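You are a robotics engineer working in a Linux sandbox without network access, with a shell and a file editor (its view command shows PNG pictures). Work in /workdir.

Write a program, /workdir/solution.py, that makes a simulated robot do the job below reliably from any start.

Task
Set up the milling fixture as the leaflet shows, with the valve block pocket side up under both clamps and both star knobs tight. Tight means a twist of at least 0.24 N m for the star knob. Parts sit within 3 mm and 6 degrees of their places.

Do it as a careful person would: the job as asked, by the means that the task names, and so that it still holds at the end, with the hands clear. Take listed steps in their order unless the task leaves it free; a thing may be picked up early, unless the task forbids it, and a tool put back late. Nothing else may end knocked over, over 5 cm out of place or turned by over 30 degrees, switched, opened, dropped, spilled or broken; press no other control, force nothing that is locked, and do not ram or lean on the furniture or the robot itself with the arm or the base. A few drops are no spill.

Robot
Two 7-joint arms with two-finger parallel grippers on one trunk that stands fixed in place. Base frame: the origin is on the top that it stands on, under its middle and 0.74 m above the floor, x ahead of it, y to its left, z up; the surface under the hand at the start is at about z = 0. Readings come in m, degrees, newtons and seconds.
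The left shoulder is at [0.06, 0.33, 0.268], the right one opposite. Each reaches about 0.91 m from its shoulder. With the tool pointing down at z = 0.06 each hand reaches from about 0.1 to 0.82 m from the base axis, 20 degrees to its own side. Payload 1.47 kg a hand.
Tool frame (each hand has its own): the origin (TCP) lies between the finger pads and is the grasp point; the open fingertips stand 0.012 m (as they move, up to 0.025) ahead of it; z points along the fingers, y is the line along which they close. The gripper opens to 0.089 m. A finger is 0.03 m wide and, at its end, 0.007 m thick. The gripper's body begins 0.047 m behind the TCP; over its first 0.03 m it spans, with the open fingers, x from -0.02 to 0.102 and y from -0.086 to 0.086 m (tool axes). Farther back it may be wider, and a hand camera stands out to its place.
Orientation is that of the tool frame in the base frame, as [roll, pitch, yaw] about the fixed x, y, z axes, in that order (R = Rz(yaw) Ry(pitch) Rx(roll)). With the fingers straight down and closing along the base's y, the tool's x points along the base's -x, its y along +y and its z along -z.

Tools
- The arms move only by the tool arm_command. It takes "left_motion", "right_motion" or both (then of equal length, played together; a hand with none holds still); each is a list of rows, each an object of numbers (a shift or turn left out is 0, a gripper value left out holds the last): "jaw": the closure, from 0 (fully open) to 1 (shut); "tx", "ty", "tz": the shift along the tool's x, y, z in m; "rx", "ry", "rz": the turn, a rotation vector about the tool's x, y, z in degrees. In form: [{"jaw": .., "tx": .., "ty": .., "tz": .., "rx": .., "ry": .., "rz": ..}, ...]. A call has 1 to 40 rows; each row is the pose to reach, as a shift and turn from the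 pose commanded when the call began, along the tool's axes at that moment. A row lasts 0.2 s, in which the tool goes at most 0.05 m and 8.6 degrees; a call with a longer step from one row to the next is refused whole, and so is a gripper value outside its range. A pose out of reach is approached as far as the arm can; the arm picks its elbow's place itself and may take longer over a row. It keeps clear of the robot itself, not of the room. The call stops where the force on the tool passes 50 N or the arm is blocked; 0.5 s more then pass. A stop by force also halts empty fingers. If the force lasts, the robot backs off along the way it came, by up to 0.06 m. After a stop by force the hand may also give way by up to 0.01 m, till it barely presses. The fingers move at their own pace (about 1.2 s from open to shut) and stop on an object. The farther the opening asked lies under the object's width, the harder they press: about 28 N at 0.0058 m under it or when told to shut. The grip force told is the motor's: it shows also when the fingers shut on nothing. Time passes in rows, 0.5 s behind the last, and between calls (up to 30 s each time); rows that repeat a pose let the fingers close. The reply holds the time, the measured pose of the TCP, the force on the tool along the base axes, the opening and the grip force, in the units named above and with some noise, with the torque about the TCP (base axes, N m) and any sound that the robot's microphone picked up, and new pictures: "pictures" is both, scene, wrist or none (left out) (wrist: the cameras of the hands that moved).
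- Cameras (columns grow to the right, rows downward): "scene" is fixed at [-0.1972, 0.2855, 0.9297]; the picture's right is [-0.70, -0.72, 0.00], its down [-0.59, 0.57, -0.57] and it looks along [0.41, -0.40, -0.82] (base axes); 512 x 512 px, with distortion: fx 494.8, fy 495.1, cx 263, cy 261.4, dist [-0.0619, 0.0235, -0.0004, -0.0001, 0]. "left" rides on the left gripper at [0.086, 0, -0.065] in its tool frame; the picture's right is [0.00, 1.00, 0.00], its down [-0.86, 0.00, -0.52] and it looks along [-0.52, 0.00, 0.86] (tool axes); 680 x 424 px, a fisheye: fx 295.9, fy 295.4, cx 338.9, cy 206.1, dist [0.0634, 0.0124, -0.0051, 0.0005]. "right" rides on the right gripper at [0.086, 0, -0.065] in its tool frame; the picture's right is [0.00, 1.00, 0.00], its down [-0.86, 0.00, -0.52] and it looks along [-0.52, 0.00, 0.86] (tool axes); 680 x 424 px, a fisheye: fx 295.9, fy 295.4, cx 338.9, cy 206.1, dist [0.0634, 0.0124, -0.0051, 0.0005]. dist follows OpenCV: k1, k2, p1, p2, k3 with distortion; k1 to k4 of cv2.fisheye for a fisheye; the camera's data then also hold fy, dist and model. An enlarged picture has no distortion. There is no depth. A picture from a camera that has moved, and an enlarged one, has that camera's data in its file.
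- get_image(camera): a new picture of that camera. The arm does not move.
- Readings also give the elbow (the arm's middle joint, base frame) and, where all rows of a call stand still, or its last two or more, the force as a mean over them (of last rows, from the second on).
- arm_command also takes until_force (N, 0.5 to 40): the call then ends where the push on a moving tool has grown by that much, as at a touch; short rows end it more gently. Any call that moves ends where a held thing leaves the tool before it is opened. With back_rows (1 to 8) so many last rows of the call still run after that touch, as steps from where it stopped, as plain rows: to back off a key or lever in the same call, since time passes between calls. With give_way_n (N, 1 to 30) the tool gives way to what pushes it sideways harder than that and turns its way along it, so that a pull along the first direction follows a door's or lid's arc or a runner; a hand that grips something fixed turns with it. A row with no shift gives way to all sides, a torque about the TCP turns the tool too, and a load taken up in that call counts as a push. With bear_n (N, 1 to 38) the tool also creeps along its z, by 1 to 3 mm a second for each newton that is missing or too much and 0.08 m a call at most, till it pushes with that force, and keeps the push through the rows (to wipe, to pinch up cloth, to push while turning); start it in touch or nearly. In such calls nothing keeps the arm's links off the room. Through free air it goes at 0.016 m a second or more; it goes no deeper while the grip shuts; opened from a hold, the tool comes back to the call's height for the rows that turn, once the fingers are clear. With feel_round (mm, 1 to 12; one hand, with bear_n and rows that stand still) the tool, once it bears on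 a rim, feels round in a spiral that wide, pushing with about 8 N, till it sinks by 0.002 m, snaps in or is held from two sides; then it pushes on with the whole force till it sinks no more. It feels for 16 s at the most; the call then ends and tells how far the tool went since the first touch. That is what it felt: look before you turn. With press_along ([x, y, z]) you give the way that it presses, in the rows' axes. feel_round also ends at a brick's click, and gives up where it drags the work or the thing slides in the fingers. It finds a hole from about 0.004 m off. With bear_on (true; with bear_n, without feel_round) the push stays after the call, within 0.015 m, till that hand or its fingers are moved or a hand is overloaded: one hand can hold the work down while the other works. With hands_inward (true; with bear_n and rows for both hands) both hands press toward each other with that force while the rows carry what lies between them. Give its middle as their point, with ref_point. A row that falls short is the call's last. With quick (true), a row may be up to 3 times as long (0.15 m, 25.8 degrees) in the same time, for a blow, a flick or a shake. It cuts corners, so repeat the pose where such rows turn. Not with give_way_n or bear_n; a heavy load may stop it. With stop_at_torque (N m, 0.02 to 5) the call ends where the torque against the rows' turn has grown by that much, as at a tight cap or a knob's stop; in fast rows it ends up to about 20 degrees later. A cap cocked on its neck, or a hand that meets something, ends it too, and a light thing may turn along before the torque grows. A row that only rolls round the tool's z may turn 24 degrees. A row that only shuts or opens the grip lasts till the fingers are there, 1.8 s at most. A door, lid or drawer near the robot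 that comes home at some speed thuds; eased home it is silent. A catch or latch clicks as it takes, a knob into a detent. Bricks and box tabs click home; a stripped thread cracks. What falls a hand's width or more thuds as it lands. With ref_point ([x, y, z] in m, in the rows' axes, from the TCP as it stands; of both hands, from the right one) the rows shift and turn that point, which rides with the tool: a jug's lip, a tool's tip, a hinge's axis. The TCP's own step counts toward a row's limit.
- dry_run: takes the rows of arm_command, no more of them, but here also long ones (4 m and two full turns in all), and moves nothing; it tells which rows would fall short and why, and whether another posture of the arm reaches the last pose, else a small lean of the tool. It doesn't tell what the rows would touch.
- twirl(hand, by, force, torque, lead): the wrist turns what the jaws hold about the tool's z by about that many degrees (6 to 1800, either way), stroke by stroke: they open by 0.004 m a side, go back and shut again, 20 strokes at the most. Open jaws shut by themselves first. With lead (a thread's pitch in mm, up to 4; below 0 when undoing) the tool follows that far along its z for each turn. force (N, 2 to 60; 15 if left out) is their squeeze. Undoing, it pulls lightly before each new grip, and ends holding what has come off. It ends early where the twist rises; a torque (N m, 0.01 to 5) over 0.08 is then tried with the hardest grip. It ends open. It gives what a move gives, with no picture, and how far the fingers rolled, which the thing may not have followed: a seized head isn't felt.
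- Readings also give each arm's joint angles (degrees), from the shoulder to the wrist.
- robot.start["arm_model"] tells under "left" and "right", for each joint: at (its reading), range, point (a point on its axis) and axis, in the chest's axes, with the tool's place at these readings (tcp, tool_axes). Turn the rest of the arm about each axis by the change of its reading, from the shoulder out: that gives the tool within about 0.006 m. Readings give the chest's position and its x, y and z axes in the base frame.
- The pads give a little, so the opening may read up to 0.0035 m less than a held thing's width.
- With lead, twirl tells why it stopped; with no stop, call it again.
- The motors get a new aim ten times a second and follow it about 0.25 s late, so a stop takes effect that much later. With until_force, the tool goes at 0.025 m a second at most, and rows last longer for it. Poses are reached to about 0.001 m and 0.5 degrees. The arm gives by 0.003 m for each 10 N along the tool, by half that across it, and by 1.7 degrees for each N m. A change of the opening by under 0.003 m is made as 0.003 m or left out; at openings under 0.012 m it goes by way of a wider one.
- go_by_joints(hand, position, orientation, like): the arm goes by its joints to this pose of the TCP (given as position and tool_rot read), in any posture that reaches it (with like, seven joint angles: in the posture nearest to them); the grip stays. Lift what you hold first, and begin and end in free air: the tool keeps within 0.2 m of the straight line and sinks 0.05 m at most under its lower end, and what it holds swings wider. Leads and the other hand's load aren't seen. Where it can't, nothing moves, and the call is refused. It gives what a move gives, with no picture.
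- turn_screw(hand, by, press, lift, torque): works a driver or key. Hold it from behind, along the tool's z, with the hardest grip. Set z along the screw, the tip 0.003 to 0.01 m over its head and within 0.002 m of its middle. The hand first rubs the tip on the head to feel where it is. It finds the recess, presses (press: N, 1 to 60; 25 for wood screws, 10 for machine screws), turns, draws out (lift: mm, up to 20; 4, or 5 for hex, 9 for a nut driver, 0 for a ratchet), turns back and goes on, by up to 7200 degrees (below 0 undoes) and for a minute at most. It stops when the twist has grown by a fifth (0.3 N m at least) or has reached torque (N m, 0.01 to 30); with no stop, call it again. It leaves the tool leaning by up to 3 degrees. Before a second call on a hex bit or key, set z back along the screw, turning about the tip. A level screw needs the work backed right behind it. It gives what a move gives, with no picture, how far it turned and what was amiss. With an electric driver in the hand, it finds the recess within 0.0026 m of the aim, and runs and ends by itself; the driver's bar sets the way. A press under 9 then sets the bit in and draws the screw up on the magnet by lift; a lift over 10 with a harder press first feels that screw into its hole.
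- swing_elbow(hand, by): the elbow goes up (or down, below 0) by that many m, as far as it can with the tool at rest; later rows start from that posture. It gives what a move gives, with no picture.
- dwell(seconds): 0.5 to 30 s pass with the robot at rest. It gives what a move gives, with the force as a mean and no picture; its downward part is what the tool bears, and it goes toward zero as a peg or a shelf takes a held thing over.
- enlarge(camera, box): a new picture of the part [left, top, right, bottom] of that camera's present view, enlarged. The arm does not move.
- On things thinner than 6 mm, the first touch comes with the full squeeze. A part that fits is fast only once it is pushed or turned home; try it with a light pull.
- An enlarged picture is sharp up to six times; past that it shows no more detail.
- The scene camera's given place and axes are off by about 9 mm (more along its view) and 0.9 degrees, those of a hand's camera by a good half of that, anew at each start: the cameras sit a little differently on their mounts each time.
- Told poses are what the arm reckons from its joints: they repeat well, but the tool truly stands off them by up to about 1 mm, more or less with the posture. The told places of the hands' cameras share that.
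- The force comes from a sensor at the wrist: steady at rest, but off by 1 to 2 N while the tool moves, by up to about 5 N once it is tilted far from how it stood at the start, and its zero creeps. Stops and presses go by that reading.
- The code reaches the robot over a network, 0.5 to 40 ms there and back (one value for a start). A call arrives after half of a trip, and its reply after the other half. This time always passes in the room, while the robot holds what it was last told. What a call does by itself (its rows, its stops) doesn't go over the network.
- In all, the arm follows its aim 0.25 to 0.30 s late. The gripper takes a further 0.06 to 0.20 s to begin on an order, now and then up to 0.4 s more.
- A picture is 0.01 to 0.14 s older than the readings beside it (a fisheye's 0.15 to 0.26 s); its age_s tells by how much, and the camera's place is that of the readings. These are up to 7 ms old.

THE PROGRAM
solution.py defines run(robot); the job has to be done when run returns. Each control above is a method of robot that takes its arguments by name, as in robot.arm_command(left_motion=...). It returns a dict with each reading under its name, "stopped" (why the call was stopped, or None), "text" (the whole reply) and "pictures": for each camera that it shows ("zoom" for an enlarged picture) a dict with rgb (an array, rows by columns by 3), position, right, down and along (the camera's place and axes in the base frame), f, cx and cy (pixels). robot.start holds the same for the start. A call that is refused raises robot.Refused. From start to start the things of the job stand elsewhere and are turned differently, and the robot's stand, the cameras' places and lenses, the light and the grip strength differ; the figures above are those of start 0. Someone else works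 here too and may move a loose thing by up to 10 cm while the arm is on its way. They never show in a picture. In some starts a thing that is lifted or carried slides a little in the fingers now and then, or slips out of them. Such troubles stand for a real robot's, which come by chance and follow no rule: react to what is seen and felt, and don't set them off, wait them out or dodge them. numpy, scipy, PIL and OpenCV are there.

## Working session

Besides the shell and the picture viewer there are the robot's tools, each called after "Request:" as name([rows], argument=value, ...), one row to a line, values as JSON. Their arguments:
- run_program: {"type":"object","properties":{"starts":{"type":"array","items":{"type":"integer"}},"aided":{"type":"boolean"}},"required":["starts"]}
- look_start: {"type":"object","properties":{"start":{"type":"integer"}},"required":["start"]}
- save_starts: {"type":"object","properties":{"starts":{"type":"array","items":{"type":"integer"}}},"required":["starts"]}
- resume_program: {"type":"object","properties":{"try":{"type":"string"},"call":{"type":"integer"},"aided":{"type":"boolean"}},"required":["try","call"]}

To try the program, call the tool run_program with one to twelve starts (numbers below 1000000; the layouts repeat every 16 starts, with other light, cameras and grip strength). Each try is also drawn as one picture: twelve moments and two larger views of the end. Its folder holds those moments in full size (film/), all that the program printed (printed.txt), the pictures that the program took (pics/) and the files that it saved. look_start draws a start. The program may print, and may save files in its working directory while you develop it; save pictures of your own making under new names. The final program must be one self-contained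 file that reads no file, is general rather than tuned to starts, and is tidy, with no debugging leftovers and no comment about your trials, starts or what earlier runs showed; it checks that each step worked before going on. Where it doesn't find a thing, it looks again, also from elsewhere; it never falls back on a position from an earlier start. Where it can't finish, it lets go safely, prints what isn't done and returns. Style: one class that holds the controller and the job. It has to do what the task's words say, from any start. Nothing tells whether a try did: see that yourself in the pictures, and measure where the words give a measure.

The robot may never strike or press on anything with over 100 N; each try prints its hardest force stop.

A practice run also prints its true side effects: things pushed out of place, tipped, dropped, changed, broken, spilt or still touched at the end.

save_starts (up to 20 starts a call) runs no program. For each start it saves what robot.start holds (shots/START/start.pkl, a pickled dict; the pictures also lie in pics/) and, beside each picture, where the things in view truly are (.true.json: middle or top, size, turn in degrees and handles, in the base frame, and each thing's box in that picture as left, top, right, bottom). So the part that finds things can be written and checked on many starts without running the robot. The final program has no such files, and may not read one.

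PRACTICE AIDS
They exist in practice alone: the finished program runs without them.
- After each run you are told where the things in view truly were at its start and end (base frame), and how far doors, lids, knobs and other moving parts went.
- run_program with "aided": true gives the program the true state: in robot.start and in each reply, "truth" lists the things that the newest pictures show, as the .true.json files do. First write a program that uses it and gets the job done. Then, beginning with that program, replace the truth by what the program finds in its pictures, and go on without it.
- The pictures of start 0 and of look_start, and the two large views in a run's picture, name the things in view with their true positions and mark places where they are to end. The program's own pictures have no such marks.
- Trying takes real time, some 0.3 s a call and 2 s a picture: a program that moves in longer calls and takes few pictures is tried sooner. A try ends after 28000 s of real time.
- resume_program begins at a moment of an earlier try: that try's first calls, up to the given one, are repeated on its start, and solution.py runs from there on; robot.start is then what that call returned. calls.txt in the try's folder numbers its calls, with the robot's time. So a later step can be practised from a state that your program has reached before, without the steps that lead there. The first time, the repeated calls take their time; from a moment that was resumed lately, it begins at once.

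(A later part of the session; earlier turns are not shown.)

View /workdir/tmp/pin132.png

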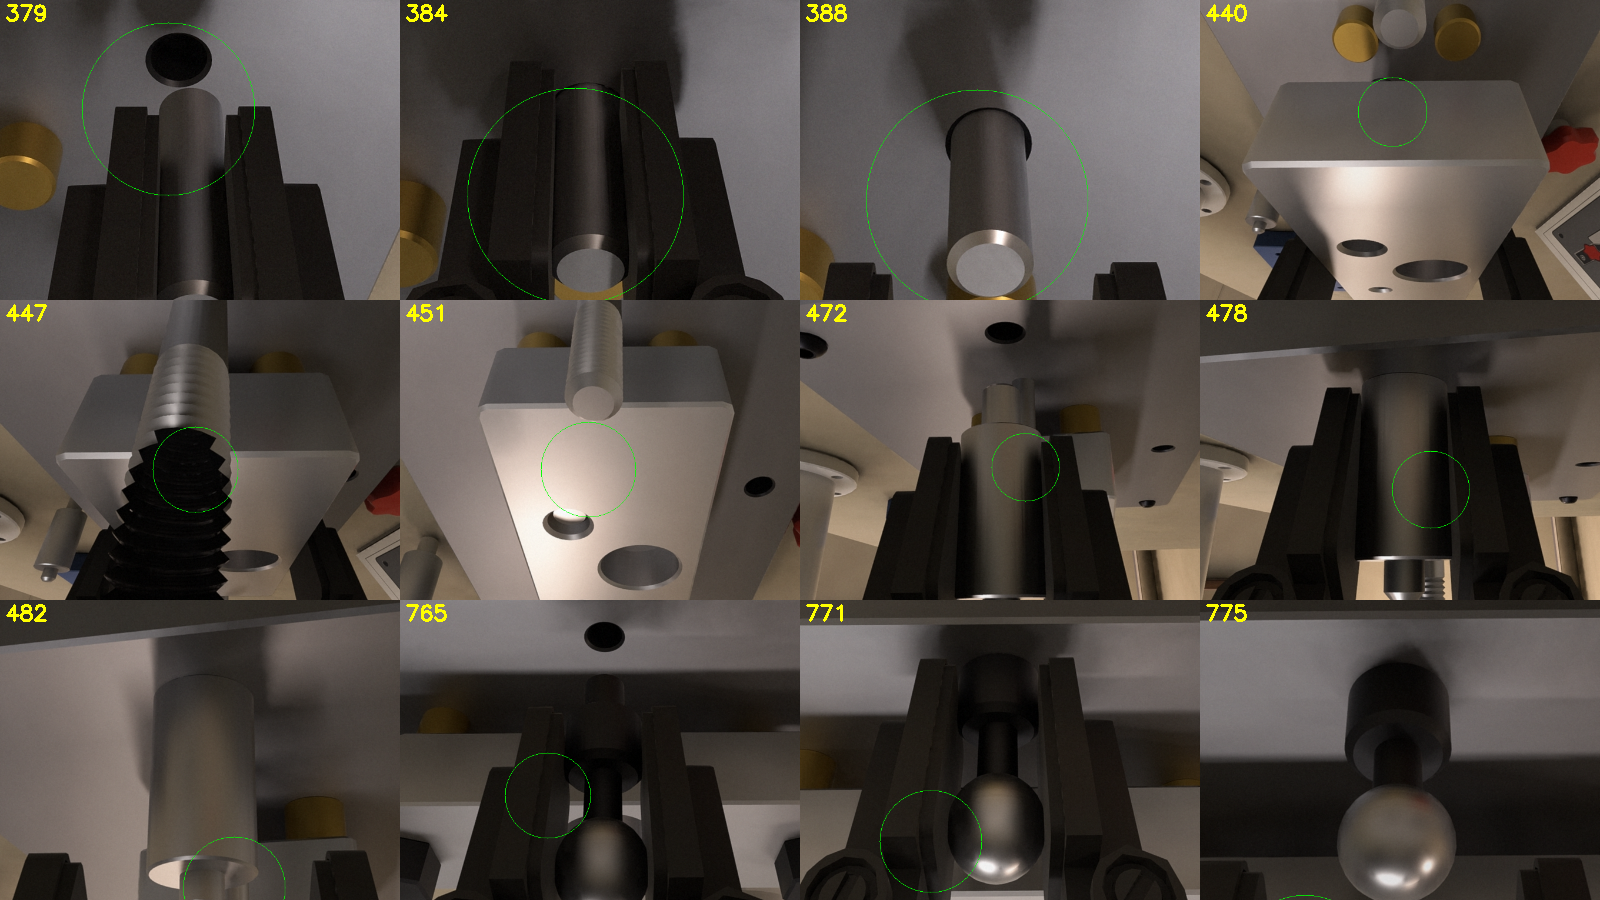

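```bash
cd /workdir && sed -n 1,480p solution.py
```

```text
"""Sets up the milling fixture as its leaflet shows.

The hand cameras are calibrated on the hole pattern of the base plate, and every thing is found by
fitting the edges of its model to the pictures.  Each part is then picked, measured in the hand, lowered
onto its seat under force control and checked.  A part that lies the wrong way up, or where no grasp
suits its seat, is first put down again on a free spot.  Lengths are in m, angles in degrees.
"""
from types import SimpleNamespace as Record

import cv2
import numpy as np
from scipy.optimize import least_squares
from scipy.spatial.transform import Rotation

MM = 0.001
HANDS = ("left", "right")
UP = np.array([0.0, 0.0, 1.0])


# ---------------------------------------------------------------------------------------------- poses

def pose(position=(0, 0, 0), yaw=0.0, tilt=0.0):
    """A 4 x 4 pose: tilted about its y, turned about the vertical, then shifted."""
    a, b = np.radians(yaw), np.radians(tilt)
    ca, sa, cb, sb = np.cos(a), np.sin(a), np.cos(b), np.sin(b)
    return np.array([[ca * cb, -sa, ca * sb, position[0]], [sa * cb, ca, sa * sb, position[1]],
                     [-sb, 0.0, cb, position[2]], [0.0, 0.0, 0.0, 1.0]])


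def twist(values):
    """The pose made of a shift (first three values) and a rotation vector in radians."""
    result = np.eye(4)
    result[:3, :3] = Rotation.from_rotvec(values[3:]).as_matrix()
    result[:3, 3] = values[:3]
    return result


def untwist(frame):
    return np.r_[frame[:3, 3], Rotation.from_matrix(frame[:3, :3]).as_rotvec()]


def inverse(frame):
    result = np.eye(4)
    result[:3, :3] = frame[:3, :3].T
    result[:3, 3] = -frame[:3, :3].T @ frame[:3, 3]
    return result


def apply(frame, points):
    return np.asarray(points) @ frame[:3, :3].T + frame[:3, 3]


def placed(frames, points):
    """The same points in each of several frames."""
    frames = np.asarray(frames)
    return points @ frames[:, :3, :3].transpose(0, 2, 1) + frames[:, None, :3, 3]


def shifted(frame, shift):
    result = frame.copy()
    result[:3, 3] += shift
    return result


def backed(tool, way):
    """A tool pose drawn back along its fingers."""
    return shifted(tool, -way * tool[:3, 2])


def tool_pose(position, yaw, lean=0.0):
    """Fingers down with the camera on the side `yaw`; a positive lean raises the camera's side."""
    return pose(position, yaw) @ np.diag([1.0, -1.0, -1.0, 1.0]) @ pose(tilt=lean)


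def yaw_and_lean(tool):
    yaw = np.degrees(np.arctan2(tool[0, 1], -tool[1, 1]))
    return yaw, np.degrees(np.arctan2(tool[2, 0], -tool[2, 2]))


def heading(vector):
    return np.degrees(np.arctan2(vector[1], vector[0]))


def wrap(angle):
    return (angle + 180.0) % 360.0 - 180.0


def norm(vectors):
    return np.linalg.norm(vectors, axis=-1)


def unit(vectors):
    return vectors / (norm(vectors)[..., None] + 1e-12)


# --------------------------------------------------------------------------------------------- shapes
# Shapes are written in mm.  A loft is a stack of rings; a solid is a rounded box, for clearance and sight.

def ring(radius, height, at=(0, 0), lobes=0.0):
    angle = np.linspace(0, 2 * np.pi, 48, endpoint=False)
    radius = radius - lobes * np.cos(6 * angle)
    return np.c_[at[0] + radius * np.sin(angle), at[1] - radius * np.cos(angle), np.full(48, height)]


def lathe(*profile, at=(0, 0)):
    return np.array([ring(radius, height, at) for radius, height in profile])


def bore(x, y, radius, top):
    """The mouth of a hole, out to the edge of its chamfer."""
    return lathe((radius + 1, top), (radius, top), (radius - 1, top - 1), at=(x, y))


def through_bore(x, y, radius, top):
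    return [bore(x, y, radius, top), (bore(x, y, radius, top) * (1, 1, -1) + (0, 0, top))[::-1]]


def prism(outline, bottom, top, chamfer):
    outline = np.array(outline, float)
    inset = outline * (1 - chamfer / np.abs(outline).max(0))
    layers = ((inset / 9, bottom), (inset, bottom), (outline, bottom + chamfer), (outline, top - chamfer),
              (inset, top), (inset / 9, top))
    return np.array([np.c_[xy, np.full(len(xy), height)] for xy, height in layers])


def rounded(half_x, half_y, radius):
    return [(sx * (half_x - radius) + radius * np.cos(a), sy * (half_y - radius) + radius * np.sin(a))
            for k, (sx, sy) in enumerate(((1, 1), (-1, 1), (-1, -1), (1, -1)))
            for a in (k + np.linspace(0, 1, 5)) * np.pi / 2]


def cylinder(radius, bottom, top, at=(0, 0)):
    return at[0], at[1], 0, 0, radius, bottom, top


def box(half_x, half_y, bottom, top, at=(0, 0), radius=0):
    return at[0], at[1], half_x - radius, half_y - radius, radius, bottom, top


def box_points(ranges, spacing=1e3):
    """Points on the faces of a box given in mm; only its corners unless a spacing is given."""
    axes = [np.linspace(a, b, int(np.ceil(abs(b - a) / spacing)) + 1) for a, b in ranges]
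    grid = np.stack(np.meshgrid(*axes, indexing="ij"), -1)
    outer = np.ones(grid.shape[:3], bool)
    outer[1:-1, 1:-1, 1:-1] = False
    return grid[outer] * MM


def shape(lofts, solids, spacing=1.5):
    """Samples every edge of the lofts, with its direction and the normals of the two faces at it."""
    edges = []
    for rings in lofts:
        ahead = np.roll(rings, -1, 1)
        faces = unit(np.cross(ahead[:-1] - rings[1:], ahead[1:] - rings[:-1]))
        for group in ((rings[1:-1], ahead[1:-1], faces[:-1], faces[1:]),
                      (rings[:-1], rings[1:], np.roll(faces, 1, 1), faces)):
            edges.append(np.stack(group, 2).reshape(-1, 4, 3))
    edges = np.concatenate(edges or [np.zeros((0, 4, 3))])
    edges = edges[(edges[:, 2] * edges[:, 3]).sum(1) < 0.9999]
    length = norm(edges[:, 1] - edges[:, 0])
    count = np.ceil(length / spacing).astype(int)
    index = np.repeat(np.arange(len(edges)), count)
    share = (np.arange(len(index)) - (np.cumsum(count) - count)[index] + 0.5) / count[index]
    start, end, one, other = edges[index].transpose(1, 0, 2)
    solids = np.array(solids, float) * MM
    corners = [np.concatenate([ring(r, z, (x + sx * hx, y + sy * hy))[::4] for z in (z0, z1)
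                               for sx, sy in ((1, 1), (-1, 1), (-1, -1), (1, -1))])
               for x, y, hx, hy, r, z0, z1 in solids]
    corners = [np.unique(points.round(5), axis=0) for points in corners]
    hull = np.concatenate(corners)
    skin = box_points(np.c_[hull.min(0), hull.max(0)] / MM, 7)
    skin = np.r_[hull, skin[distance(solids, skin) < MM]]
    return Record(points=(start + share[:, None] * (end - start)) * MM, tangents=unit(end - start),
                  one=one, other=other, sharp=(one * other).sum(1) < 0.85, length=(length / count)[index],
                  solids=solids, corners=corners, hull=hull, skin=skin, middle=(hull.min(0) + hull.max(0)) / 2,
                  reach=norm(hull.max(0) - hull.min(0)) / 2)


def distance(solids, points):
    """Signed distance from points (in the solids' frame) to the nearest of the solids."""
    result = np.inf
    for x, y, half_x, half_y, radius, bottom, top in solids:
        a, b = np.abs(points[..., 0] - x) - half_x, np.abs(points[..., 1] - y) - half_y
        flat = np.hypot(np.maximum(a, 0), np.maximum(b, 0)) + np.minimum(np.maximum(a, b), 0) - radius
        tall = np.maximum(bottom - points[..., 2], points[..., 2] - top)
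        result = np.minimum(result, np.hypot(np.maximum(flat, 0), np.maximum(tall, 0))
                            + np.minimum(np.maximum(flat, tall), 0))
    return result


def pin_shape(radius):
    return shape([lathe((0.1, 0), (radius - 1.2, 0), (radius, 1.2), (radius, 44.8), (radius - 1.2, 46), (0.1, 46))],
                 [cylinder(radius, 0, 46)])


PLATE_TOP = 30
PLATE_HOLES = ((0, -56, 6), (54, 18, 6), (54, -18, 6), (-54, 0, 6), (-26, 12, 5.2), (24, 12, 7.3),
               (116, 0, 6), (-116, 0, 6))
PLATE_SCREWS = ((122, 58), (122, -58), (-122, 58), (-122, -58))
PLATE_MARKS = np.array([(x, y, PLATE_TOP, r) for x, y, r in PLATE_HOLES]
                       + [(x, y, PLATE_TOP + 1, 6.3) for x, y in PLATE_SCREWS]) * MM
STUDS = ((84, 0), (-84, 0))
STUD_TOP = 92.5
HOLDER_TOP = 20
PEG_TOP = 29
HOLDER_FLOOR = 6
HOLDER_PEGS = ((-78, 58), (-26, 58))
HOLDER_HOLES = tuple((x, y) for y in (0, -58) for x in (-78, -26, 26, 78))
SPIGOT = ((0.1, 0), (4, 0), (5, 1), (5, 13))
STAR = ((15.2, 14.6), (17.8, 17.2), (17.8, 25.2), (16, 28.1))
SPHERE = tuple((9 * np.sin(a), 46 - 9 * np.cos(a)) for a in np.linspace(0.46, 3.13, 13))

SHAPES = {
    "plate": shape([prism(rounded(140, 75, 8), 8, PLATE_TOP, 1)]
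                   + [np.r_[bore(x, y, r, PLATE_TOP), [ring(r - 1, PLATE_TOP - 2, (x, y))]] for x, y, r in PLATE_HOLES]
                   + [lathe((4, PLATE_TOP), (4, STUD_TOP - 1), (3, STUD_TOP), (0.1, STUD_TOP), at=at) for at in STUDS],
                   [box(140, 75, 0, PLATE_TOP, radius=8)] + [cylinder(4, PLATE_TOP, STUD_TOP, at) for at in STUDS]
                   + [cylinder(6.5, PLATE_TOP, PLATE_TOP + 1, at) for at in PLATE_SCREWS], 4),
    "holder": shape([prism(rounded(103, 83, 6), 0, HOLDER_TOP, 1)]
                    + [bore(x, y, 5.9, HOLDER_TOP) for x, y in HOLDER_HOLES],
                    [box(103, 83, 0, HOLDER_TOP, radius=6)] + [cylinder(7.5, 0, PEG_TOP, at) for at in HOLDER_PEGS], 4),
    "leaflet": shape([prism([(0, -210), (297, -210), (297, 210), (0, 210)], -1, 0, 0.01)],
                     [box(152, 212, -50, 0, at=(146, 0)), box(8, 212, -10, 7), box(85, 212, -120, 0, at=(145, 0)),
                      box(35, 212, -170, 0, at=(115, 0))], 6),
    "button": shape([lathe(*SPIGOT, (7.5, 13), (8, 13.5), (8, 24), (7, 25), (0.1, 25))],
                    [cylinder(5, 0, 13), cylinder(8, 13, 25)]),
    "thick pin": pin_shape(6),
    "thin pin": pin_shape(4),
    "post": shape([lathe(*SPIGOT, (9.5, 13), (10, 13.5), (10, 48.3), (9.3, 49), (4, 49), (4, 54.5), (2.5, 56),
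                         (0.1, 56))], [cylinder(5, 0, 13), cylinder(10, 13, 49), cylinder(4, 49, 56)]),
    "ball": shape([lathe(*SPIGOT, (8.5, 13), (9, 13.5), (9, 25), (7, 27), (4, 27), *SPHERE)],
                  [cylinder(5, 0, 13), cylinder(9, 13, 26), cylinder(4, 26, 40), cylinder(6, 39, 55),
                   cylinder(9, 43, 49)]),
    "washer": shape([lathe((4.3, 3), (4.3, 1), (5.3, 0), (11.2, 0), (12, 0.8), (12, 5.2), (11.2, 6), (5.3, 6),
                           (4.3, 5), (4.3, 3))], [cylinder(12, 0, 6)]),
    "knob": shape([np.array([ring(0.1, 0), ring(4.5, 0), ring(8.3, 0), ring(8.8, 0.5), ring(8.8, 14.6),
                             *(ring(r, z, lobes=1.87) for r, z in STAR), ring(0.1, 28.1)])],
                  [cylinder(9, 0, 14), cylinder(17.5, 14, 28)]),
    "clamp": shape([prism([(38, -7), (38, 7), (24, 14), (-38, 14), (-38, -14), (24, -14)], 0, 12, 0.6),
                    *through_bore(-26, 0, 5.3, 12), *through_bore(6, 0, 5.3, 12)],
                   [box(32, 14, 0, 12, at=(-6, 0)), box(38, 7, 0, 12)], 2),
    "block": shape([prism(rounded(65, 28, 3), 0, 24, 0.8), bore(0, -9, 14, 24), *through_bore(24, 12, 7.3, 24),
                    *through_bore(-26, 12, 5.3, 24)], [box(65, 28, 0, 24, radius=3)], 3),
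    "column": shape([], [cylinder(64, 0, 12), cylinder(56, 0, 215), cylinder(66, 205, 335)]),
    "mast": shape([], [cylinder(51, 0, 65), cylinder(44, 65, 120), box(97, 30, 80, 106, at=(-20, 0)),
                       box(85, 30, 100, 145, at=(-32, 0)), box(45, 22, 145, 700, at=(-45, 0))]),
    # Guards are the spaces round the robot's body that it keeps its own hands out of.
    "column guard": shape([], [cylinder(65, 0, 13), cylinder(58, 0, 40), cylinder(67, 30, 110, at=(18, 0)),
                               cylinder(69, 100, 215, at=(1, 0)), cylinder(82, 190, 335)]),
    "mast guard": shape([], [cylinder(66, 0, 120), box(100, 35, 75, 110, at=(-20, 0), radius=8),
                             box(100, 45, 85, 160, at=(-32, 0), radius=15),
                             box(60, 37, 145, 700, at=(-45, 0), radius=15)]),
    **{f"{hand} arm guard": shape([], [box(82, 111, 190, 500, at=(0, 38 * side), radius=56),
                                       box(330, 100, 400, 720, at=(250, 0), radius=60)])
       for hand, side in zip(HANDS, (-1, 1))},
}

# The tilts at which each part rests on a level top, the angle after which it repeats about its own axis,
# the parts that are not grey, those that are the same upside down, and those that go on the studs.
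RESTS = {"button": (0, 90, 180), "thick pin": (0, 90), "thin pin": (0, 90), "post": (0, 90, 180), "ball": (0, 90),
         "washer": (0, 90), "knob": (0, 61, 90, 180), "clamp": (0,), "block": (0, 180)}
PERIODS = {"knob": 60, "clamp": 360, "block": 360}
COLOURS = {"knob": "red", "button": "yellow"}
REVERSIBLE = ("thick pin", "thin pin", "washer", "clamp")
ON_STUDS = ("clamp", "washer", "knob")


# The job: the parts in the leaflet's order.  A seat has its pose on the plate (mm, yaw), and the depth
# over which the part slides into it.
SEATS = (("button", (54, 18, 17), 0, 13), ("button", (54, -18, 17), 0, 13), ("button", (-54, 0, 17), 0, 13),
         ("thick pin", (24, 12, 16), 0, 14), ("thin pin", (-26, 12, 16), 0, 14), ("block", (0, 0, 42), 0, 20),
         ("post", (116, 0, 17), 0, 13), ("post", (-116, 0, 17), 0, 13),
         ("clamp", (90, 0, 66), 180, STUD_TOP - 66), ("clamp", (-90, 0, 66), 0, STUD_TOP - 66),
         ("washer", (84, 0, 78), 0, STUD_TOP - 78), ("washer", (-84, 0, 78), 0, STUD_TOP - 78),
         ("knob", (84, 0, 84), 0, STUD_TOP - 84), ("knob", (-84, 0, 84), 0, STUD_TOP - 84),
         ("ball", (0, -56, 17), 0, 13))


def grip(width, xs, zs, frame=np.eye(4), cost=0.0):
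    """A way to take a part: the fingers close along the y of a frame in it, on the given lines and heights (mm)."""
    return Record(width=width * MM, frame=frame, cost=cost, touch=np.array([(x, 0, z) for x in xs for z in zs]) * MM)


def end_grips(length):
    return [grip(length, (-2, 0, 2), range(-2, 3), pose((0, 0, length * MM / 2), tilt=tilt - 90) @ pose(yaw=90), 2.5)
            for tilt in (0, 180)]


def face_grips(thickness, xs, zs):
    return [grip(thickness, xs, zs, pose((0, 0, thickness * MM / 2)) @ twist([0, 0, 0, roll, 0, 0]), 0.5)
            for roll in (np.pi / 2, -np.pi / 2)]


GRIPS = {
    "button": [grip(16, [0], range(14, 25)), grip(10, [0], range(1, 13), cost=0.8)] + end_grips(25),
    "thick pin": [grip(12, [0], range(2, 45))] + end_grips(46),
    "thin pin": [grip(8, [0], range(2, 45))] + end_grips(46),
    "post": [grip(20, [0], range(14, 49))] + end_grips(56),
    "ball": [grip(18, [0], [*range(14, 26), 45, 46, 47])] + end_grips(55),
    "washer": [grip(24, [0], range(1, 6))],
    "knob": [grip(34.7, (-9, 9), range(17, 26)), grip(39.3, [0], range(17, 26), pose(yaw=30), 1.5)],
    "clamp": [grip(28, range(-37, 24, 4), range(1, 12)), grip(28, range(-23, 38, 4), range(1, 12), pose(yaw=180))]
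             + [grip(76, (-6, 0, 6), range(1, 12), pose(yaw=yaw), 2.0) for yaw in (90, -90)]
             + face_grips(12, range(-24, 25, 4), range(-13, 14, 2)),
    "block": [grip(56, range(-60, 61, 5), range(1, 24, 2), pose(yaw=yaw)) for yaw in (0, 180)]
             + face_grips(24, range(-60, 61, 5), range(-26, 27, 4)),
}


def resting(kind, place, yaw, tilt, spin=0):
    """The pose of a part that is spun about its own axis and tilted, and rests with its middle over a place."""
    frame = pose(yaw=yaw, tilt=tilt) @ pose(yaw=spin + 30 * (kind == "knob" and tilt % 180 > 0))
    model = SHAPES[kind]
    foot = np.r_[apply(frame, model.middle)[:2], apply(frame, model.hull)[:, 2].min()]
    return shifted(frame, np.asarray(place) - foot)


def middle(thing):
    return apply(thing.pose, thing.shape.middle)


def overlap(one, other):
    """How deep two things reach into each other."""
    depths = []
    for a, b in ((one, other), (other, one)):
        points = np.r_[a.shape.skin, a.shape.points[::7], [a.shape.middle]]
        depths.append(-distance(b.shape.solids, apply(inverse(b.pose) @ a.pose, points)).min())
    return max(depths)


# The gripper: fingertip travel, and the boxes (x, y and z ranges in the tool frame, mm) that make up the hand.
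FULL_GAP = 0.089
PAD_HALF_WIDTH = 0.015
PAD_LENGTH = 0.040
HAND_BOXES = (((-26, 32), (-50, 50), (-80, -46)), ((-38, 38), (-50, 50), (-170, -80)),
              ((-60, -30), (-18, 18), (-122, -78)), ((70, 108), (-18, 18), (-100, -64)),
              ((30, 75), (-10, 10), (-128, -84)), ((-46, 46), (-46, 46), (-300, -170)))
HAND_SOLIDS = np.array([box(np.ptp(x) / 2, y[1], *z, at=(np.mean(x), 0)) for x, y, z in HAND_BOXES]) * MM


def fingertip(gap):
    """How far the fingertips stand ahead of the TCP at an opening."""
    return np.sqrt(0.055 ** 2 - (gap / 2 - 0.009) ** 2) - 0.0297


def finger_boxes(gap):
    tip, inner = fingertip(gap) / MM, gap / 2 / MM
    boxes = (((-15, 15), (inner, inner + 7), (tip - 9, tip)), ((-15, 15), (inner, inner + 12.5), (tip - 40, tip - 9)),
             ((-15, 15), (inner, inner + 17), (tip - 55, tip - 40)),
             ((-9, 9), (inner + 10, inner + 34), (tip - 75, tip - 50)),
             ((-9, 9), (inner + 20, min(inner + 51, 86)), (tip - 90, tip - 60)))
    return [(x, (side * y[0], side * y[1]), z) for x, y, z in boxes for side in (1, -1)]


# Joint angles that are comfortable, and those beyond which no pose is planned.
EASY_JOINTS = np.array([[-100.0, -55, -1, 50, -70, 35, -125], [100, 60, 1, 155, 70, 130, 125]])
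SAFE_JOINTS = np.array([[-160.0, -105, -2, 30, -125, 8, -168], [160, 100, 2, 183, 125, 170, 168]])

# The room.
BENCH_HALF_WIDTH = 0.67
WALL_BEHIND_PLATE = 0.42
LEAFLET_SLOPE = 62

# Moving and handling.
FINGER_HEIGHTS = np.array([0.3, 1.2, 4, 8, 14, 22, 32]) * MM
TRAVEL_ROOM = 0.025
CARRY_HEIGHT = 0.072
SWING_HEIGHT = 0.17
HOVER = 0.018
PULL_OUT = 0.028
PARK_AZIMUTH = 120
SEAT_TOLERANCE = 2.3 * MM
KNOB_TORQUE = 0.4
KNOB_PITCH = 1.25
KNOB_GRIP = 0.03

# Seeing.
RAY_STEPS = np.array([2, 4, 6.5, 9, 12, 16, 20, 25, 30, 36, 43, 51, 60, 70]) * MM
LINK_BALL = 0.07 * unit(box_points(((-1, 1),) * 3, 1))
EDGE_TRUST = 0.2
LENS_FIELD = np.radians(61)
# Views of the plate for calibration: where along it to aim, from how far, and at what slant.
CALIBRATION_VIEWS = ((0, 0.40, 0), (0.08, 0.30, 25), (-0.08, 0.30, 25), (-0.07, 0.26, 5), (0.07, 0.26, 5),
                     (0, 0.36, 25), (0, 0.32, 10), (0, 0.44, 15))

# Raised when the job cannot go on, and when a part has left the fingers.
Unfinished = RuntimeError
Slipped = InterruptedError


class FixtureJob:
    """The controller of the two arms, and the job that they do."""

    def __init__(self, robot):
        self.robot = robot
        self.state = start = robot.start
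        self.arms = start["arm_model"]
        self.chest = pose(start["chest position"])
        self.chest[:3, :3] = np.array(start["chest axes"]).T
        self.bases = {hand: apply(self.chest, self.arms[hand]["point"][0]) * (1, 1, 0) for hand in HANDS}
        self.lenses = {hand: start["pictures"][hand] for hand in HANDS}
        self.mounts = {hand: inverse(self.tool(hand)) @ self.told_camera(self.lenses[hand]) for hand in HANDS}
        self.mount_errors = {hand: np.eye(4) for hand in HANDS}
        self.calibrated = set()
        self.hand_clouds = {}
        self.parked = set()
        self.held = None
        self.wary = self.hunting = False
        self.wall = 0.70
        self.body = [self.thing("mast", np.eye(4))] + [self.thing("column", pose(base)) for base in self.bases.values()]
        self.guards = [self.thing(thing.kind + " guard", thing.pose) for thing in self.body]
        self.parked_arms = {hand: self.thing(f"{hand} arm guard", pose(base, PARK_AZIMUTH * np.sign(base[1])))
                            for hand, base in self.bases.items()}
        self.plate = self.holder = self.leaflet = None
        self.plates = {}
        self.bench_colours = {}
        self.parts = []
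        self.doubts = []
        self.failures = []
        self.phantoms = []

    @staticmethod
    def thing(kind, frame):
        return Record(kind=kind, shape=SHAPES[kind], pose=frame, seated=False, stowed=False, leaning=False, merit=0.0)

    # ------------------------------------------------------------------------------------ arm model

    def chain(self, hand, angles):
        """Tool poses, joint points and joint axes for a batch of joint angles."""
        model = self.arms[hand]
        frames = np.tile(self.chest, (len(angles), 1, 1))
        points, axes = [], []
        for k, (point, axis) in enumerate(zip(np.array(model["point"]), unit(np.array(model["axis"])))):
            points.append(frames[:, :3, :3] @ point + frames[:, :3, 3])
            axes.append(frames[:, :3, :3] @ axis)
            step = np.tile(np.eye(4), (len(angles), 1, 1))
            turns = np.radians(angles[:, k] - model["at"][k])
            step[:, :3, :3] = Rotation.from_rotvec(turns[:, None] * axis).as_matrix()
            step[:, :3, 3] = point - step[:, :3, :3] @ point
            frames = frames @ step
        tool = pose(model["tcp"])
        tool[:3, :3] = np.array(model["tool_axes"]).T
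        return frames @ tool, np.stack(points, 1), np.stack(axes, 1)

    def joint_signs(self, hand):
        """Which way the first and the last joint turn a downward tool about the vertical."""
        axes = self.chain(hand, np.array([[0.0, 0, 0, 100, 0, 80, 0]]))[2][0]
        return np.sign(axes[0, 2]), np.sign(axes[6, 2])

    def postures(self, hand, tools):
        """Elbow-up joint angles for tool poses, and how awkward each is (infinite if out of reach)."""
        tools = np.asarray(tools)
        first, last = self.joint_signs(hand)
        azimuth = heading((tools[:, :3, 3] - 0.2 * tools[:, :3, 2] - self.bases[hand]).T)
        yaw = np.degrees(np.arctan2(tools[:, 0, 1], -tools[:, 1, 1]))
        angles = np.tile([0.0, -10, 0, 115, 0, 75, 0], (len(tools), 1))
        angles[:, 0], angles[:, 6] = first * azimuth, last * wrap(yaw - azimuth)
        free = [0, 1, 3, 4, 5, 6]
        for _ in range(25):
            frames, points, axes = self.chain(hand, angles)
            turn = Rotation.from_matrix(tools[:, :3, :3] @ frames[:, :3, :3].transpose(0, 2, 1)).as_rotvec()
            error = np.c_[tools[:, :3, 3] - frames[:, :3, 3], 0.2 * turn]
            slope = np.concatenate([np.cross(axes, frames[:, None, :3, 3] - points), 0.2 * axes], 2)[:, free]
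            damped = slope @ slope.transpose(0, 2, 1) + 2e-4 * np.eye(6)
            step = np.linalg.solve(damped, slope @ error[..., None])[..., 0]
            angles[:, free] += np.degrees(step / np.maximum(1, np.abs(step).max(1, keepdims=True) / 0.35))
        angles[:, 6] = wrap(angles[:, 6])
        outside = np.maximum(EASY_JOINTS[0] - angles, angles - EASY_JOINTS[1]).clip(0)
        share = outside / np.where(angles < EASY_JOINTS[0], *np.abs(EASY_JOINTS - SAFE_JOINTS))
        cost = 3 * (share ** 2).sum(1) + (np.abs(angles[:, [4, 6]]) / 180).sum(1) * 0.3
        cost[(share.max(1) > 1) | (norm(error) > 2 * MM)] = np.inf
        return angles, cost

    # ------------------------------------------------------------------------------------ clearance

    def things(self):
        """Everything known to stand about, without what a hand holds."""
        held = self.held.part if self.held else None
        return [thing for thing in self.guards + [self.plate, self.holder, self.leaflet] + self.parts
                if thing is not None and thing is not held]
```

```bash
cd /workdir && sed -n 481,930p solution.py
```

```text
    def hand_points(self, gap):
        """Points on the fingers, and on the rest of the hand, in the tool frame."""
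        key = round(gap, 3)
        if key not in self.hand_clouds:
            boxes = finger_boxes(key)
            self.hand_clouds[key] = (np.concatenate([box_points(b, 6) for b in boxes[:4]]),
                                     np.concatenate([box_points(b, 12) for b in boxes[4:]]
                                                    + [box_points(b, 20) for b in HAND_BOXES]))
        return self.hand_clouds[key]

    def room(self, hand, points, ignore=(), table=True):
        """For each set of points (n x m x 3), the least distance to the table, the wall and the things."""
        points = np.asarray(points)
        result = self.wall - points[..., 0].max(1)
        if table:
            result = np.minimum(result, points[..., 2].min(1))
        low, high = points.min(1), points.max(1)
        for thing in self.things() + [self.parked_arms[HANDS[hand == "left"]]]:
            if any(thing is other for other in ignore):
                continue
            hull = apply(thing.pose, thing.shape.hull)
            apart = norm(np.maximum(hull.min(0) - high, low - hull.max(0)).clip(0))
            near = apart < np.minimum(result, 0.06)
            if near.any():
                gaps = distance(thing.shape.solids, apply(inverse(thing.pose), points[near])).min(1)
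                result[near] = np.minimum(result[near], gaps)
        return result

    def clearance(self, hand, tools, gap, ignore=(), table=True):
        """The room round the fingers and round the rest of the hand at each tool pose."""
        return [self.room(hand, placed(tools, cloud), ignore, table or k == 1)
                for k, cloud in enumerate(self.hand_points(gap))]

    def room_at_tips(self, tools, part):
        """How far the hand's body is, at each tool pose, from the tips and corners of the fixture and other parts."""
        tips = np.concatenate([apply(thing.pose, thing.shape.hull) for thing in [self.plate] + self.parts
                               if thing is not part])
        tips = tips[norm(tips[:, None] - tools[:, :3, 3]).min(1) < 0.2]
        return distance(HAND_SOLIDS, placed(np.linalg.inv(tools), tips)).min(1, initial=np.inf)

    def swept(self, hand, tools):
        """Points on a hand as it is now, and on what it holds, at each tool pose."""
        load = [apply(self.held.in_hand, self.held.part.shape.skin)] if self.held and self.held.hand == hand else []
        return placed(tools, np.concatenate([*self.hand_points(self.gap(hand)), *load]))

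    def leeway(self, hand, tools):
        return self.room(hand, self.swept(hand, tools))

    # --------------------------------------------------------------------------------------- motion

    def tool(self, hand):
        frame = pose(self.state[hand + "_position"])
        frame[:3, :3] = Rotation.from_euler("xyz", self.state[hand + "_tool_rot"], degrees=True).as_matrix()
        return frame

    def gap(self, hand):
        return self.state[hand + "_finger_gap"]

    def command(self, hand, rows, **options):
        """One arm command; tells why it stopped early, if it did."""
        self.state = self.robot.arm_command(**{hand + "_motion": rows}, **options)
        self.wary |= "passed its limit" in (self.state["stopped"] or "")
        return self.state["stopped"]

    def set_gap(self, hand, gap):
        self.command(hand, [{"jaw": float(np.clip(1 - gap / FULL_GAP, 0, 1))}])

    @staticmethod
    def rows(start, tools):
        steps = [untwist(inverse(start) @ tool) for tool in tools]
        return [dict(zip(("tx", "ty", "tz", "rx", "ry", "rz"), np.r_[step[:3], np.degrees(step[3:])].tolist()))
                for step in steps]

    @staticmethod
    def spaced(tools, stride, turn=7.5):
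        """Poses along a path, no farther apart than a stride or a turn."""
        tools = list(tools)
        steps = [untwist(inverse(a) @ b) for a, b in zip(tools, tools[1:])]
        marks = np.cumsum([0] + [max(norm(s[:3]) / stride, np.degrees(norm(s[3:])) / turn) + 1e-6 for s in steps])
        places = np.interp(np.linspace(0, marks[-1], int(np.ceil(marks[-1])) + 1)[1:], marks, np.arange(len(marks)))
        index = np.minimum(places.astype(int), len(steps) - 1)
        return [tools[k] @ twist(steps[k] * (place - k)) for k, place in zip(index, places)]

    def follow(self, hand, tools, stride=0.04, **options):
        """Moves along a path of tool poses, by feel after a knock; tells why it stopped early, if it did."""
        if self.wary:
            options.setdefault("until_force", 15)
        path = self.spaced([self.tool(hand)] + list(tools), stride)
        while path:
            start = self.tool(hand)
            limits = (1.15 * stride, 8.3) if len(path) > 1 else (stride,)
            path = self.spaced([start] + path, *limits)
            turns = [np.degrees(norm(untwist(inverse(start) @ tool)[3:])) for tool in path[:38]]
            count = next((k for k, turn in enumerate(turns) if turn > 170), len(turns))
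            stopped = self.command(hand, self.rows(start, path[:count]), **options)
            self.check_hold(hand)
            if stopped:
                return stopped
            if count < len(path) and not self.arrived(hand, path[count - 1], 0.02, 5):
                return "out of reach"
            path = path[count:]
        return None

    def arrived(self, hand, tool, shift=2 * MM, turn=1.0):
        error = untwist(inverse(self.tool(hand)) @ tool)
        return norm(error[:3]) < shift and np.degrees(norm(error[3:])) < turn

    def move(self, hand, tool, stride=0.04, exact=False):
        """A straight move through free air; true if the tool got there."""
        stopped = self.follow(hand, [tool], stride)
        if not stopped and not self.arrived(hand, tool, 0.4 * MM if exact else 2 * MM):
            stopped = self.follow(hand, [tool], stride)
        return not stopped and self.arrived(hand, tool)

    def route(self, hand, goal, tucked):
        """The lowest clear way to a goal: out to a first pose, by the joints to a second, and in.

        A tucked way runs high up and near to the arm's base.
        """
        start, angles = self.tool(hand), np.array(self.state[hand + "_joint angles"])

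        def drawn_back(tool, height, inward):
            rise = max(0, height - tool[2, 3])
            apart = (tool[:3, 3] - self.bases[HANDS[hand == "left"]]) * (1, 1, 0)
            tool = shifted(tool, unit(apart) * np.clip(0.24 - norm(apart), 0, (0.4 if inward is None else 1.0) * rise))
            if inward is None:
                return backed(tool, rise / max(-tool[2, 2], 0.6))
            radial = (tool[:3, 3] - self.bases[hand]) * (1, 1, 0)
            return shifted(tool, UP * rise - unit(radial) * np.clip(norm(radial) - 0.35, 0, inward))

        heights = min(start[2, 3], goal[2, 3]) + np.array([0, 0.015, 0.03, 0.05, 0.08, 0.12, 0.17, 0.23, 0.3])
        inwards = ((0, 0), (None, 0), (0, None), (0.07, 0.07), (0.16, 0.16), (0.5, 0.5))
        if tucked:
            heights, inwards = (0.26, 0.32, 0.2), inwards[-1:]
        ends = [(drawn_back(start, height, first), drawn_back(goal, height, second))
                for height in heights for first, second in inwards]
        targets, costs = self.postures(hand, [tool for pair in ends for tool in pair] + [start])
        wanted = min(TRAVEL_ROOM, self.leeway(hand, [start, goal]).min() - 2 * MM)
        best = (min(wanted, 3 * MM) - 1e-4, None)
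        for k, (first, second) in enumerate(ends):
            target = targets[2 * k + 1]
            if np.isinf(costs[2 * k + 1]) or (np.isinf(costs[2 * k]) and not np.allclose(first, start)):
                continue
            begin = angles + wrap(targets[2 * k] - targets[-1])
            share = np.linspace(0, 1, 3 + int(np.abs(target - begin).max() / 4))[:, None]
            joints = begin + share * (target - begin)
            way = self.chain(hand, joints)[0]
            way[:, :3, 3] += (1 - share) * (first[:3, 3] - way[0, :3, 3]) + share * (second[:3, 3] - way[-1, :3, 3])
            way[-1] = second
            wide = np.abs(target - begin)[[0, 2]].max() > 22
            merit = min(wanted, self.leeway(hand, self.spaced([start, *way, goal], 0.02, 10)).min())
            if norm(second[:3, 3] - first[:3, 3]) > 0.05:
                low = SWING_HEIGHT if wide and not self.held else CARRY_HEIGHT
                merit -= 5e-4 * max(0, low - self.swept(hand, way)[..., 2].min())
            if merit > best[0]:
                best = (merit, Record(first=first, way=way, joints=joints, wide=wide))
            if merit >= wanted:
                break
        return best[1]

    def legs(self, route):
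        """Stops on a route's way, between which it bows out and sags so little that the joints may turn evenly."""
        places, begin = route.way[:, :3, 3], 0
        for end in range(2, len(places)):
            stretch = places[begin:end + 1]
            bow = norm(np.cross(stretch - stretch[0], unit(stretch[-1] - stretch[0]))).max()
            if bow > (0.035 if self.held else 0.07) or stretch[[0, -1], 2].min() - stretch[:, 2].min() > 0.015:
                begin = end - 1
                yield begin
        yield len(places) - 1

    def by_joints(self, hand, tool, angles):
        turn = Rotation.from_matrix(tool[:3, :3]).as_euler("xyz", degrees=True)
        try:
            self.state = self.robot.go_by_joints(hand=hand, position=tool[:3, 3].tolist(), orientation=turn.tolist(),
                                                 like=angles.tolist())
        except self.robot.Refused:
            return False
        self.check_hold(hand)
        return self.arrived(hand, tool, 0.01, 3)

    def freer_pose(self, hand, start):
        """A freer pose in a clear line from a hemmed-in one: higher, more upright or nearer home; or None."""
        home = self.bases[hand] + (0.35, 0, 0)
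        yaw, lean = yaw_and_lean(start)
        homeward = unit((home - start[:3, 3]) * (1, 1, 0))
        tools = np.array([start] + [tool_pose(start[:3, 3] + UP * rise + way, yaw + turn, lean * share)
                                    for way in (0, 0.06 * homeward, 0.15 * homeward, (0.12, 0, 0))
                                    for rise in (0.01, 0.06, 0.12) for turn in (0, -35, 35) for share in (0, 0.5, 1)])
        rooms = self.leeway(hand, tools)
        merits = (rooms.clip(max=0.05) / 0.03 - 2 * tools[:, 2, 2] - 0.3 * self.postures(hand, tools)[1].clip(max=9)
                  - 10 * np.abs(tools[:, 2, 3] - 0.26).clip(0.06) - 4 * norm(tools[:, :2, 3] - home[:2]).clip(0.2))
        for k in np.argsort(-merits)[:(merits > merits[0] + 0.4).sum()]:
            if self.leeway(hand, self.spaced([start, tools[k]], 0.01, 4)).min() > min(rooms[0], 6 * MM) - MM:
                return tools[k]
        return None

    def get_free(self, hand):
        """Takes a hemmed-in hand to a freer pose; true if it moved."""
        start = self.tool(hand)
        freer = self.freer_pose(hand, start)
        if freer is not None:
            self.move(hand, freer, 0.02)
        return not self.arrived(hand, start, 0.01, 3)

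    def swing(self, hand, goal):
        """Takes a hand to a pose in free air, by the joints if the way is wide or it stalls; true if it got there."""
        stride, setbacks, stalled = 0.025 if self.held else 0.04, 0, False
        for _ in range(7):
            route = self.route(hand, goal, setbacks > 0) or self.route(hand, goal, setbacks == 0)
            if route is None:
                if self.get_free(hand):
                    continue
                gate = self.freer_pose(hand, goal)
                return gate is not None and self.swing(hand, gate) and self.move(hand, goal, 0.02)
            if not (route.wide or stalled):
                self.follow(hand, [route.first, *route.way[1:], goal], stride)
            elif not self.arrived(hand, route.first, 0.008, 3):
                if (self.move(hand, route.first, stride)
                        or stalled and self.by_joints(hand, route.first, route.joints[0])):
                    continue
            elif not all(self.by_joints(hand, route.way[leg], route.joints[leg]) for leg in self.legs(route)):
                self.get_free(hand)
            if self.arrived(hand, route.way[-1], 0.01, 3) and not self.arrived(hand, goal):
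                self.follow(hand, [goal], stride)
            if self.arrived(hand, goal, 3 * MM, 2):
                self.wary = False
                return True
            setbacks += 1
            near = self.arrived(hand, goal, 0.03, 10)
            stalled = not (near or self.wary)
            if setbacks > 2 - near:
                break
        return False

    def travel(self, hand, goal):
        """Like swing, with the other arm parked first."""
        if not self.park(HANDS[hand == "left"]):
            return False
        self.parked.discard(hand)
        return self.swing(hand, goal)

    def park(self, hand):
        """Swings an arm out to its own side; true if it is there."""
        azimuth = PARK_AZIMUTH * np.sign(self.bases[hand][1])
        place = self.bases[hand] + apply(pose(yaw=azimuth), (0.38, 0, 0.34))
        for limit in (110, 110, 0):
            if hand in self.parked:
                break
            wrist = np.clip(self.joint_signs(hand)[1] * self.state[hand + "_joint angles"][6], -limit, limit)
            if self.swing(hand, tool_pose(place, azimuth + wrist)):
                self.parked.add(hand)
            else:
                self.get_free(hand)
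        return hand in self.parked

    # -------------------------------------------------------------------------------------- cameras

    @staticmethod
    def told_camera(picture):
        frame = pose(picture["position"])
        axes = np.array([picture["right"], picture["down"], picture["along"]]).T
        frame[:3, :3] = Rotation.from_matrix(axes).as_matrix()
        return frame

    def camera(self, view):
        return view.told @ self.mount_errors[view.hand]

    @staticmethod
    def pixels(lens, points):
        """Projects points given in the camera's frame."""
        if lens.get("model") == "fisheye":
            aside = norm(points[..., :2]) + 1e-12
            angle = np.arctan2(aside, points[..., 2])
            scale = angle * np.polyval(np.r_[lens["dist"][::-1], 1], angle ** 2) / aside
        else:
            scale = 1 / np.maximum(points[..., 2], 1e-3)
        return points[..., :2] * scale[..., None] * (lens["f"], lens.get("fy", lens["f"])) + (lens["cx"], lens["cy"])

    def project(self, view, points):
        return self.pixels(view.lens, apply(inverse(self.camera(view)), points))

    def on_level(self, view, pixels, height):
        """Where the rays through pixels of an enlarged picture meet a level plane."""
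        camera, lens = self.camera(view), view.lens
        flat = (np.asarray(pixels, float) - (lens["cx"], lens["cy"])) / lens["f"]
        rays = np.concatenate([flat, np.ones(flat.shape[:-1] + (1,))], -1) @ camera[:3, :3].T
        return camera[:3, 3] + rays * ((height - camera[2, 3]) / np.minimum(rays[..., 2:], -0.05))

    def photograph(self, hand, points=None):
        """A picture from a hand: enlarged round the given points, else the camera's whole view."""
        self.state = self.robot.dwell(seconds=0.5)
        if points is None:
            lens = self.robot.get_image(camera=hand)["pictures"][hand]
        else:
            camera = self.tool(hand) @ self.mounts[hand] @ self.mount_errors[hand]
            seen = self.pixels(self.lenses[hand], apply(inverse(camera), points))
            size = np.array(self.lenses[hand]["rgb"].shape[1::-1])
            half = np.clip(np.ptp(seen, axis=0).max() / 2, 55, 170)
            centre = np.clip((seen.min(0) + seen.max(0)) / 2, half, size - half)
            window = [int(v) for v in np.r_[centre - half, centre + half]]
            lens = self.robot.enlarge(camera=hand, box=window)["pictures"]["zoom"]
        return Record(hand=hand, lens=lens, told=self.told_camera(lens), tool=self.tool(hand), gap=self.gap(hand),
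                      held=self.held and Record(**vars(self.held)), cache={},
                      joints={side: np.array(self.state[side + "_joint angles"]) for side in HANDS})

    def viewpoints(self, target, span, slant=0, hands=HANDS, lowest=0.0):
        """Reachable tool poses that look at a target from a distance, best first; `slant` is from the vertical."""
        found = []
        for hand in hands:
            tools, costs = [], []
            for lean in (31, 20, 10, 0, -10, -20):
                for yaw in range(0, 360, 15):
                    camera = tool_pose((0, 0, 0), yaw, lean) @ self.mounts[hand]
                    sight = camera[:3, :3] @ unit(np.array([0, -0.1, 1]))
                    tools.append(tool_pose(target - span * sight - camera[:3, 3], yaw, lean))
                    costs.append(abs(np.degrees(np.arccos(-sight[2])) - slant) / 15)
            tools = np.array(tools)
            costs = costs + self.postures(hand, tools)[1] + 0.5 * (hand in self.parked)
            turns = wrap(np.array([yaw_and_lean(tool)[0] for tool in tools]) - yaw_and_lean(self.tool(hand))[0])
            costs += 0.4 * np.abs(turns) / 180
            good = np.flatnonzero(np.isfinite(costs) & (tools[:, 2, 3] >= lowest))
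            if len(good):
                room = np.minimum(*self.clearance(hand, tools[good], FULL_GAP))
                eyes = (tools[good] @ self.mounts[hand])[:, None, :3, 3]
                sights = target + UP * 0.006 + unit(eyes - target) * np.geomspace(0.006, 0.8 * span, 14)[:, None]
                costs[good] += 2 * (self.room(hand, sights, self.parts, table=False) < 0)
                found += [Record(hand=hand, tool=tools[k], cost=costs[k]) for k in good[room > TRAVEL_ROOM]]
        return sorted(found, key=lambda viewpoint: viewpoint.cost)

    # ---------------------------------------------------------------------------------- edge fitting

    @staticmethod
    def colours(view):
        """The picture as log brightness and two log colour ratios."""
        if "colours" not in view.cache:
            red, green, blue = cv2.split(np.log(view.lens["rgb"].astype(np.float32) + 16))
            view.cache["colours"] = cv2.merge([(red + green + blue) / 3, red - blue, 2 * green - red - blue])
        return view.cache["colours"]

    def edge_map(self, view, level):
        """Edge strength, and edge direction as a doubled-angle vector, at a pyramid level."""
        if level not in view.cache:
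            image = self.colours(view) * np.float32([1, 0.7, 0.4])
            for _ in range(level):
                image = cv2.pyrDown(image)
            image = cv2.GaussianBlur(image, (0, 0), 1.1 if level == 0 else 0.7)
            gx, gy = (cv2.Sobel(image, cv2.CV_32F, k, 1 - k, scale=1 / 8) for k in (1, 0))
            xx, xy, yy = (gx * gx).sum(2), (gx * gy).sum(2), (gy * gy).sum(2)
            floor = max(2.5 * np.sqrt(np.percentile((xx + yy)[::3, ::3], 40)), 0.008 * 1.4 ** level)
            soft = cv2.morphologyEx(xx + yy, cv2.MORPH_OPEN, cv2.getStructuringElement(cv2.MORPH_ELLIPSE, (9, 9)))
            floor = floor ** 2 + 3 * np.minimum(soft, 4 * floor ** 2)
            view.cache[level] = Record(strength=np.sqrt((xx + yy) / floor),
                                       direction=cv2.merge([xx - yy, 2 * xy]) / (xx + yy + floor)[..., None],
                                       tensor=cv2.merge([xx, xy, yy]) / floor[..., None])
        return view.cache[level]

    @staticmethod
    def sample(image, pixels):
        """Bilinear values of an image at pixels (n x m x 2); zero outside it."""
        pixels = np.clip(pixels, -9, 9999).astype(np.float32)
        return np.concatenate([cv2.remap(image, pixels[k:k + 30000], None, cv2.INTER_LINEAR)
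                               for k in range(0, len(pixels), 30000)])

    def paint(self, view, mask, frame, clouds, value=1):
        """Fills the outlines of convex point clouds, given in a frame, into a mask of the picture."""
        to_camera = inverse(self.camera(view)) @ frame
        for cloud in clouds:
            points = apply(to_camera, cloud)
            points = points[points[:, 2] > 0.004]
            if len(points) > 2:
                outline = cv2.convexHull(np.clip(self.pixels(view.lens, points), -2e4, 2e4).astype(np.int32))
                cv2.fillConvexPoly(mask, outline, value)
        return mask

    @staticmethod
    def blank(view):
        return np.zeros(view.lens["rgb"].shape[:2], np.uint8)

    def unobstructed(self, view):
        """Where the picture shows the room rather than the hand or what it holds."""
        if "open" not in view.cache:
            clouds = [box_points(b, 10) for b in finger_boxes(view.gap) + [HAND_BOXES[0]]]
            mask = self.paint(view, self.blank(view), view.tool, clouds)
            if view.held:
                self.paint(view, mask, view.tool @ view.held.in_hand, view.held.part.shape.corners)
            for hand, angles in view.joints.items():
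                joints = self.chain(hand, angles[None])[1][0]
                self.paint(view, mask, np.eye(4), [(joints[pair, None] + LINK_BALL).reshape(-1, 3)
                                                   for pair in ([1, 2], [2, 3], [3, 4])])
            rows, columns = np.indices(mask.shape)
            centre = view.lens["cx"], view.lens["cy"]
            rim = norm(self.pixels(view.lens, np.array([np.tan(LENS_FIELD), 0, 1])) - centre)
            mask[np.hypot(columns - centre[0], rows - centre[1]) > rim] = 1
            spread = view.lens["f"] * (0.02 if view.hand in self.calibrated else 0.07)
            view.cache["open"] = (cv2.distanceTransform(1 - mask, cv2.DIST_L2, 3) > spread).astype(np.float32)
        return view.cache["open"]

    def outline(self, view, thing, frame, others=(), limit=400):
        """The edge points of a thing that a view should show, in the thing's frame, with their weights."""
        model = thing.shape
        eye = apply(inverse(frame), self.camera(view)[:3, 3])
        sight = unit(eye - model.points)
        one, other = (model.one * sight).sum(1), (model.other * sight).sum(1)
        rim = (one > 0) != (other > 0)
        chosen = np.flatnonzero(rim | (model.sharp & (one > 0.1) & (other > 0.1)))
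        weights = (model.length * np.where(rim, 1, 0.5) * norm(np.cross(model.tangents, sight)))[chosen]
        if len(chosen) > limit:
            marks = np.cumsum(weights)
            chosen = chosen[np.searchsorted(marks, (np.arange(limit) + 0.5) * marks[-1] / limit)]
            weights = np.full(limit, marks[-1] / limit)
        rays = model.points[chosen, None] + sight[chosen, None] * RAY_STEPS[:, None]
        seen = distance(model.solids, rays).min(1) > -0.8 * MM
        chosen, weights, rays = chosen[seen], weights[seen], rays[seen]
        across = unit(np.cross(model.tangents[chosen], unit(eye - model.middle)))
        weights = weights / (0.4 + 2 * (across @ across.T) ** 16 @ weights / (weights.sum() + 1e-9))
        seen = np.ones(len(chosen), bool)
        for blocker in others:
            near = blocker.shape.reach + 2 * model.reach + 0.05
            if blocker is not thing and norm(middle(blocker) - frame[:3, 3]) < near:
                seen &= distance(blocker.shape.solids, apply(inverse(blocker.pose) @ frame, rays)).min(1) > -0.5 * MM
        return Record(points=model.points[chosen[seen]], tangents=model.tangents[chosen[seen]], weights=weights[seen],
                      whole=weights.sum())

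    def drawn(self, view, outline, frames):
        """Pixels of an outline at several poses, with the edge normals there."""
        frames = inverse(self.camera(view)) @ np.asarray(frames)
        turn = frames[:, :3, :3].transpose(0, 2, 1)
        points = outline.points @ turn + frames[:, None, :3, 3]
        pixels = self.pixels(view.lens, points)
        along = unit(self.pixels(view.lens, points + 0.3 * MM * outline.tangents @ turn) - pixels)
        return pixels, along[..., ::-1] * (1, -1)

    def agreement(self, view, pixels, normals, level):
        """How well the picture's edges lie along model edges, point by point, from -1 to 1."""
        found = self.sample(self.edge_map(view, level).direction, pixels / 2 ** level)
        x, y = normals[..., 0], normals[..., 1]
        return found[..., 0] * (x * x - y * y) + found[..., 1] * 2 * x * y

    def openness(self, view, thing, pixels):
        if view.held and thing is view.held.part:
            return self.sample(np.ones_like(self.unobstructed(view)), pixels)
        return self.sample(self.unobstructed(view), pixels)

    def scale(self, view, point):
        """Pixels per metre at a point."""
        return view.lens["f"] / norm(self.camera(view)[:3, 3] - point)

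    def match(self, view, thing, frame, others=()):
```

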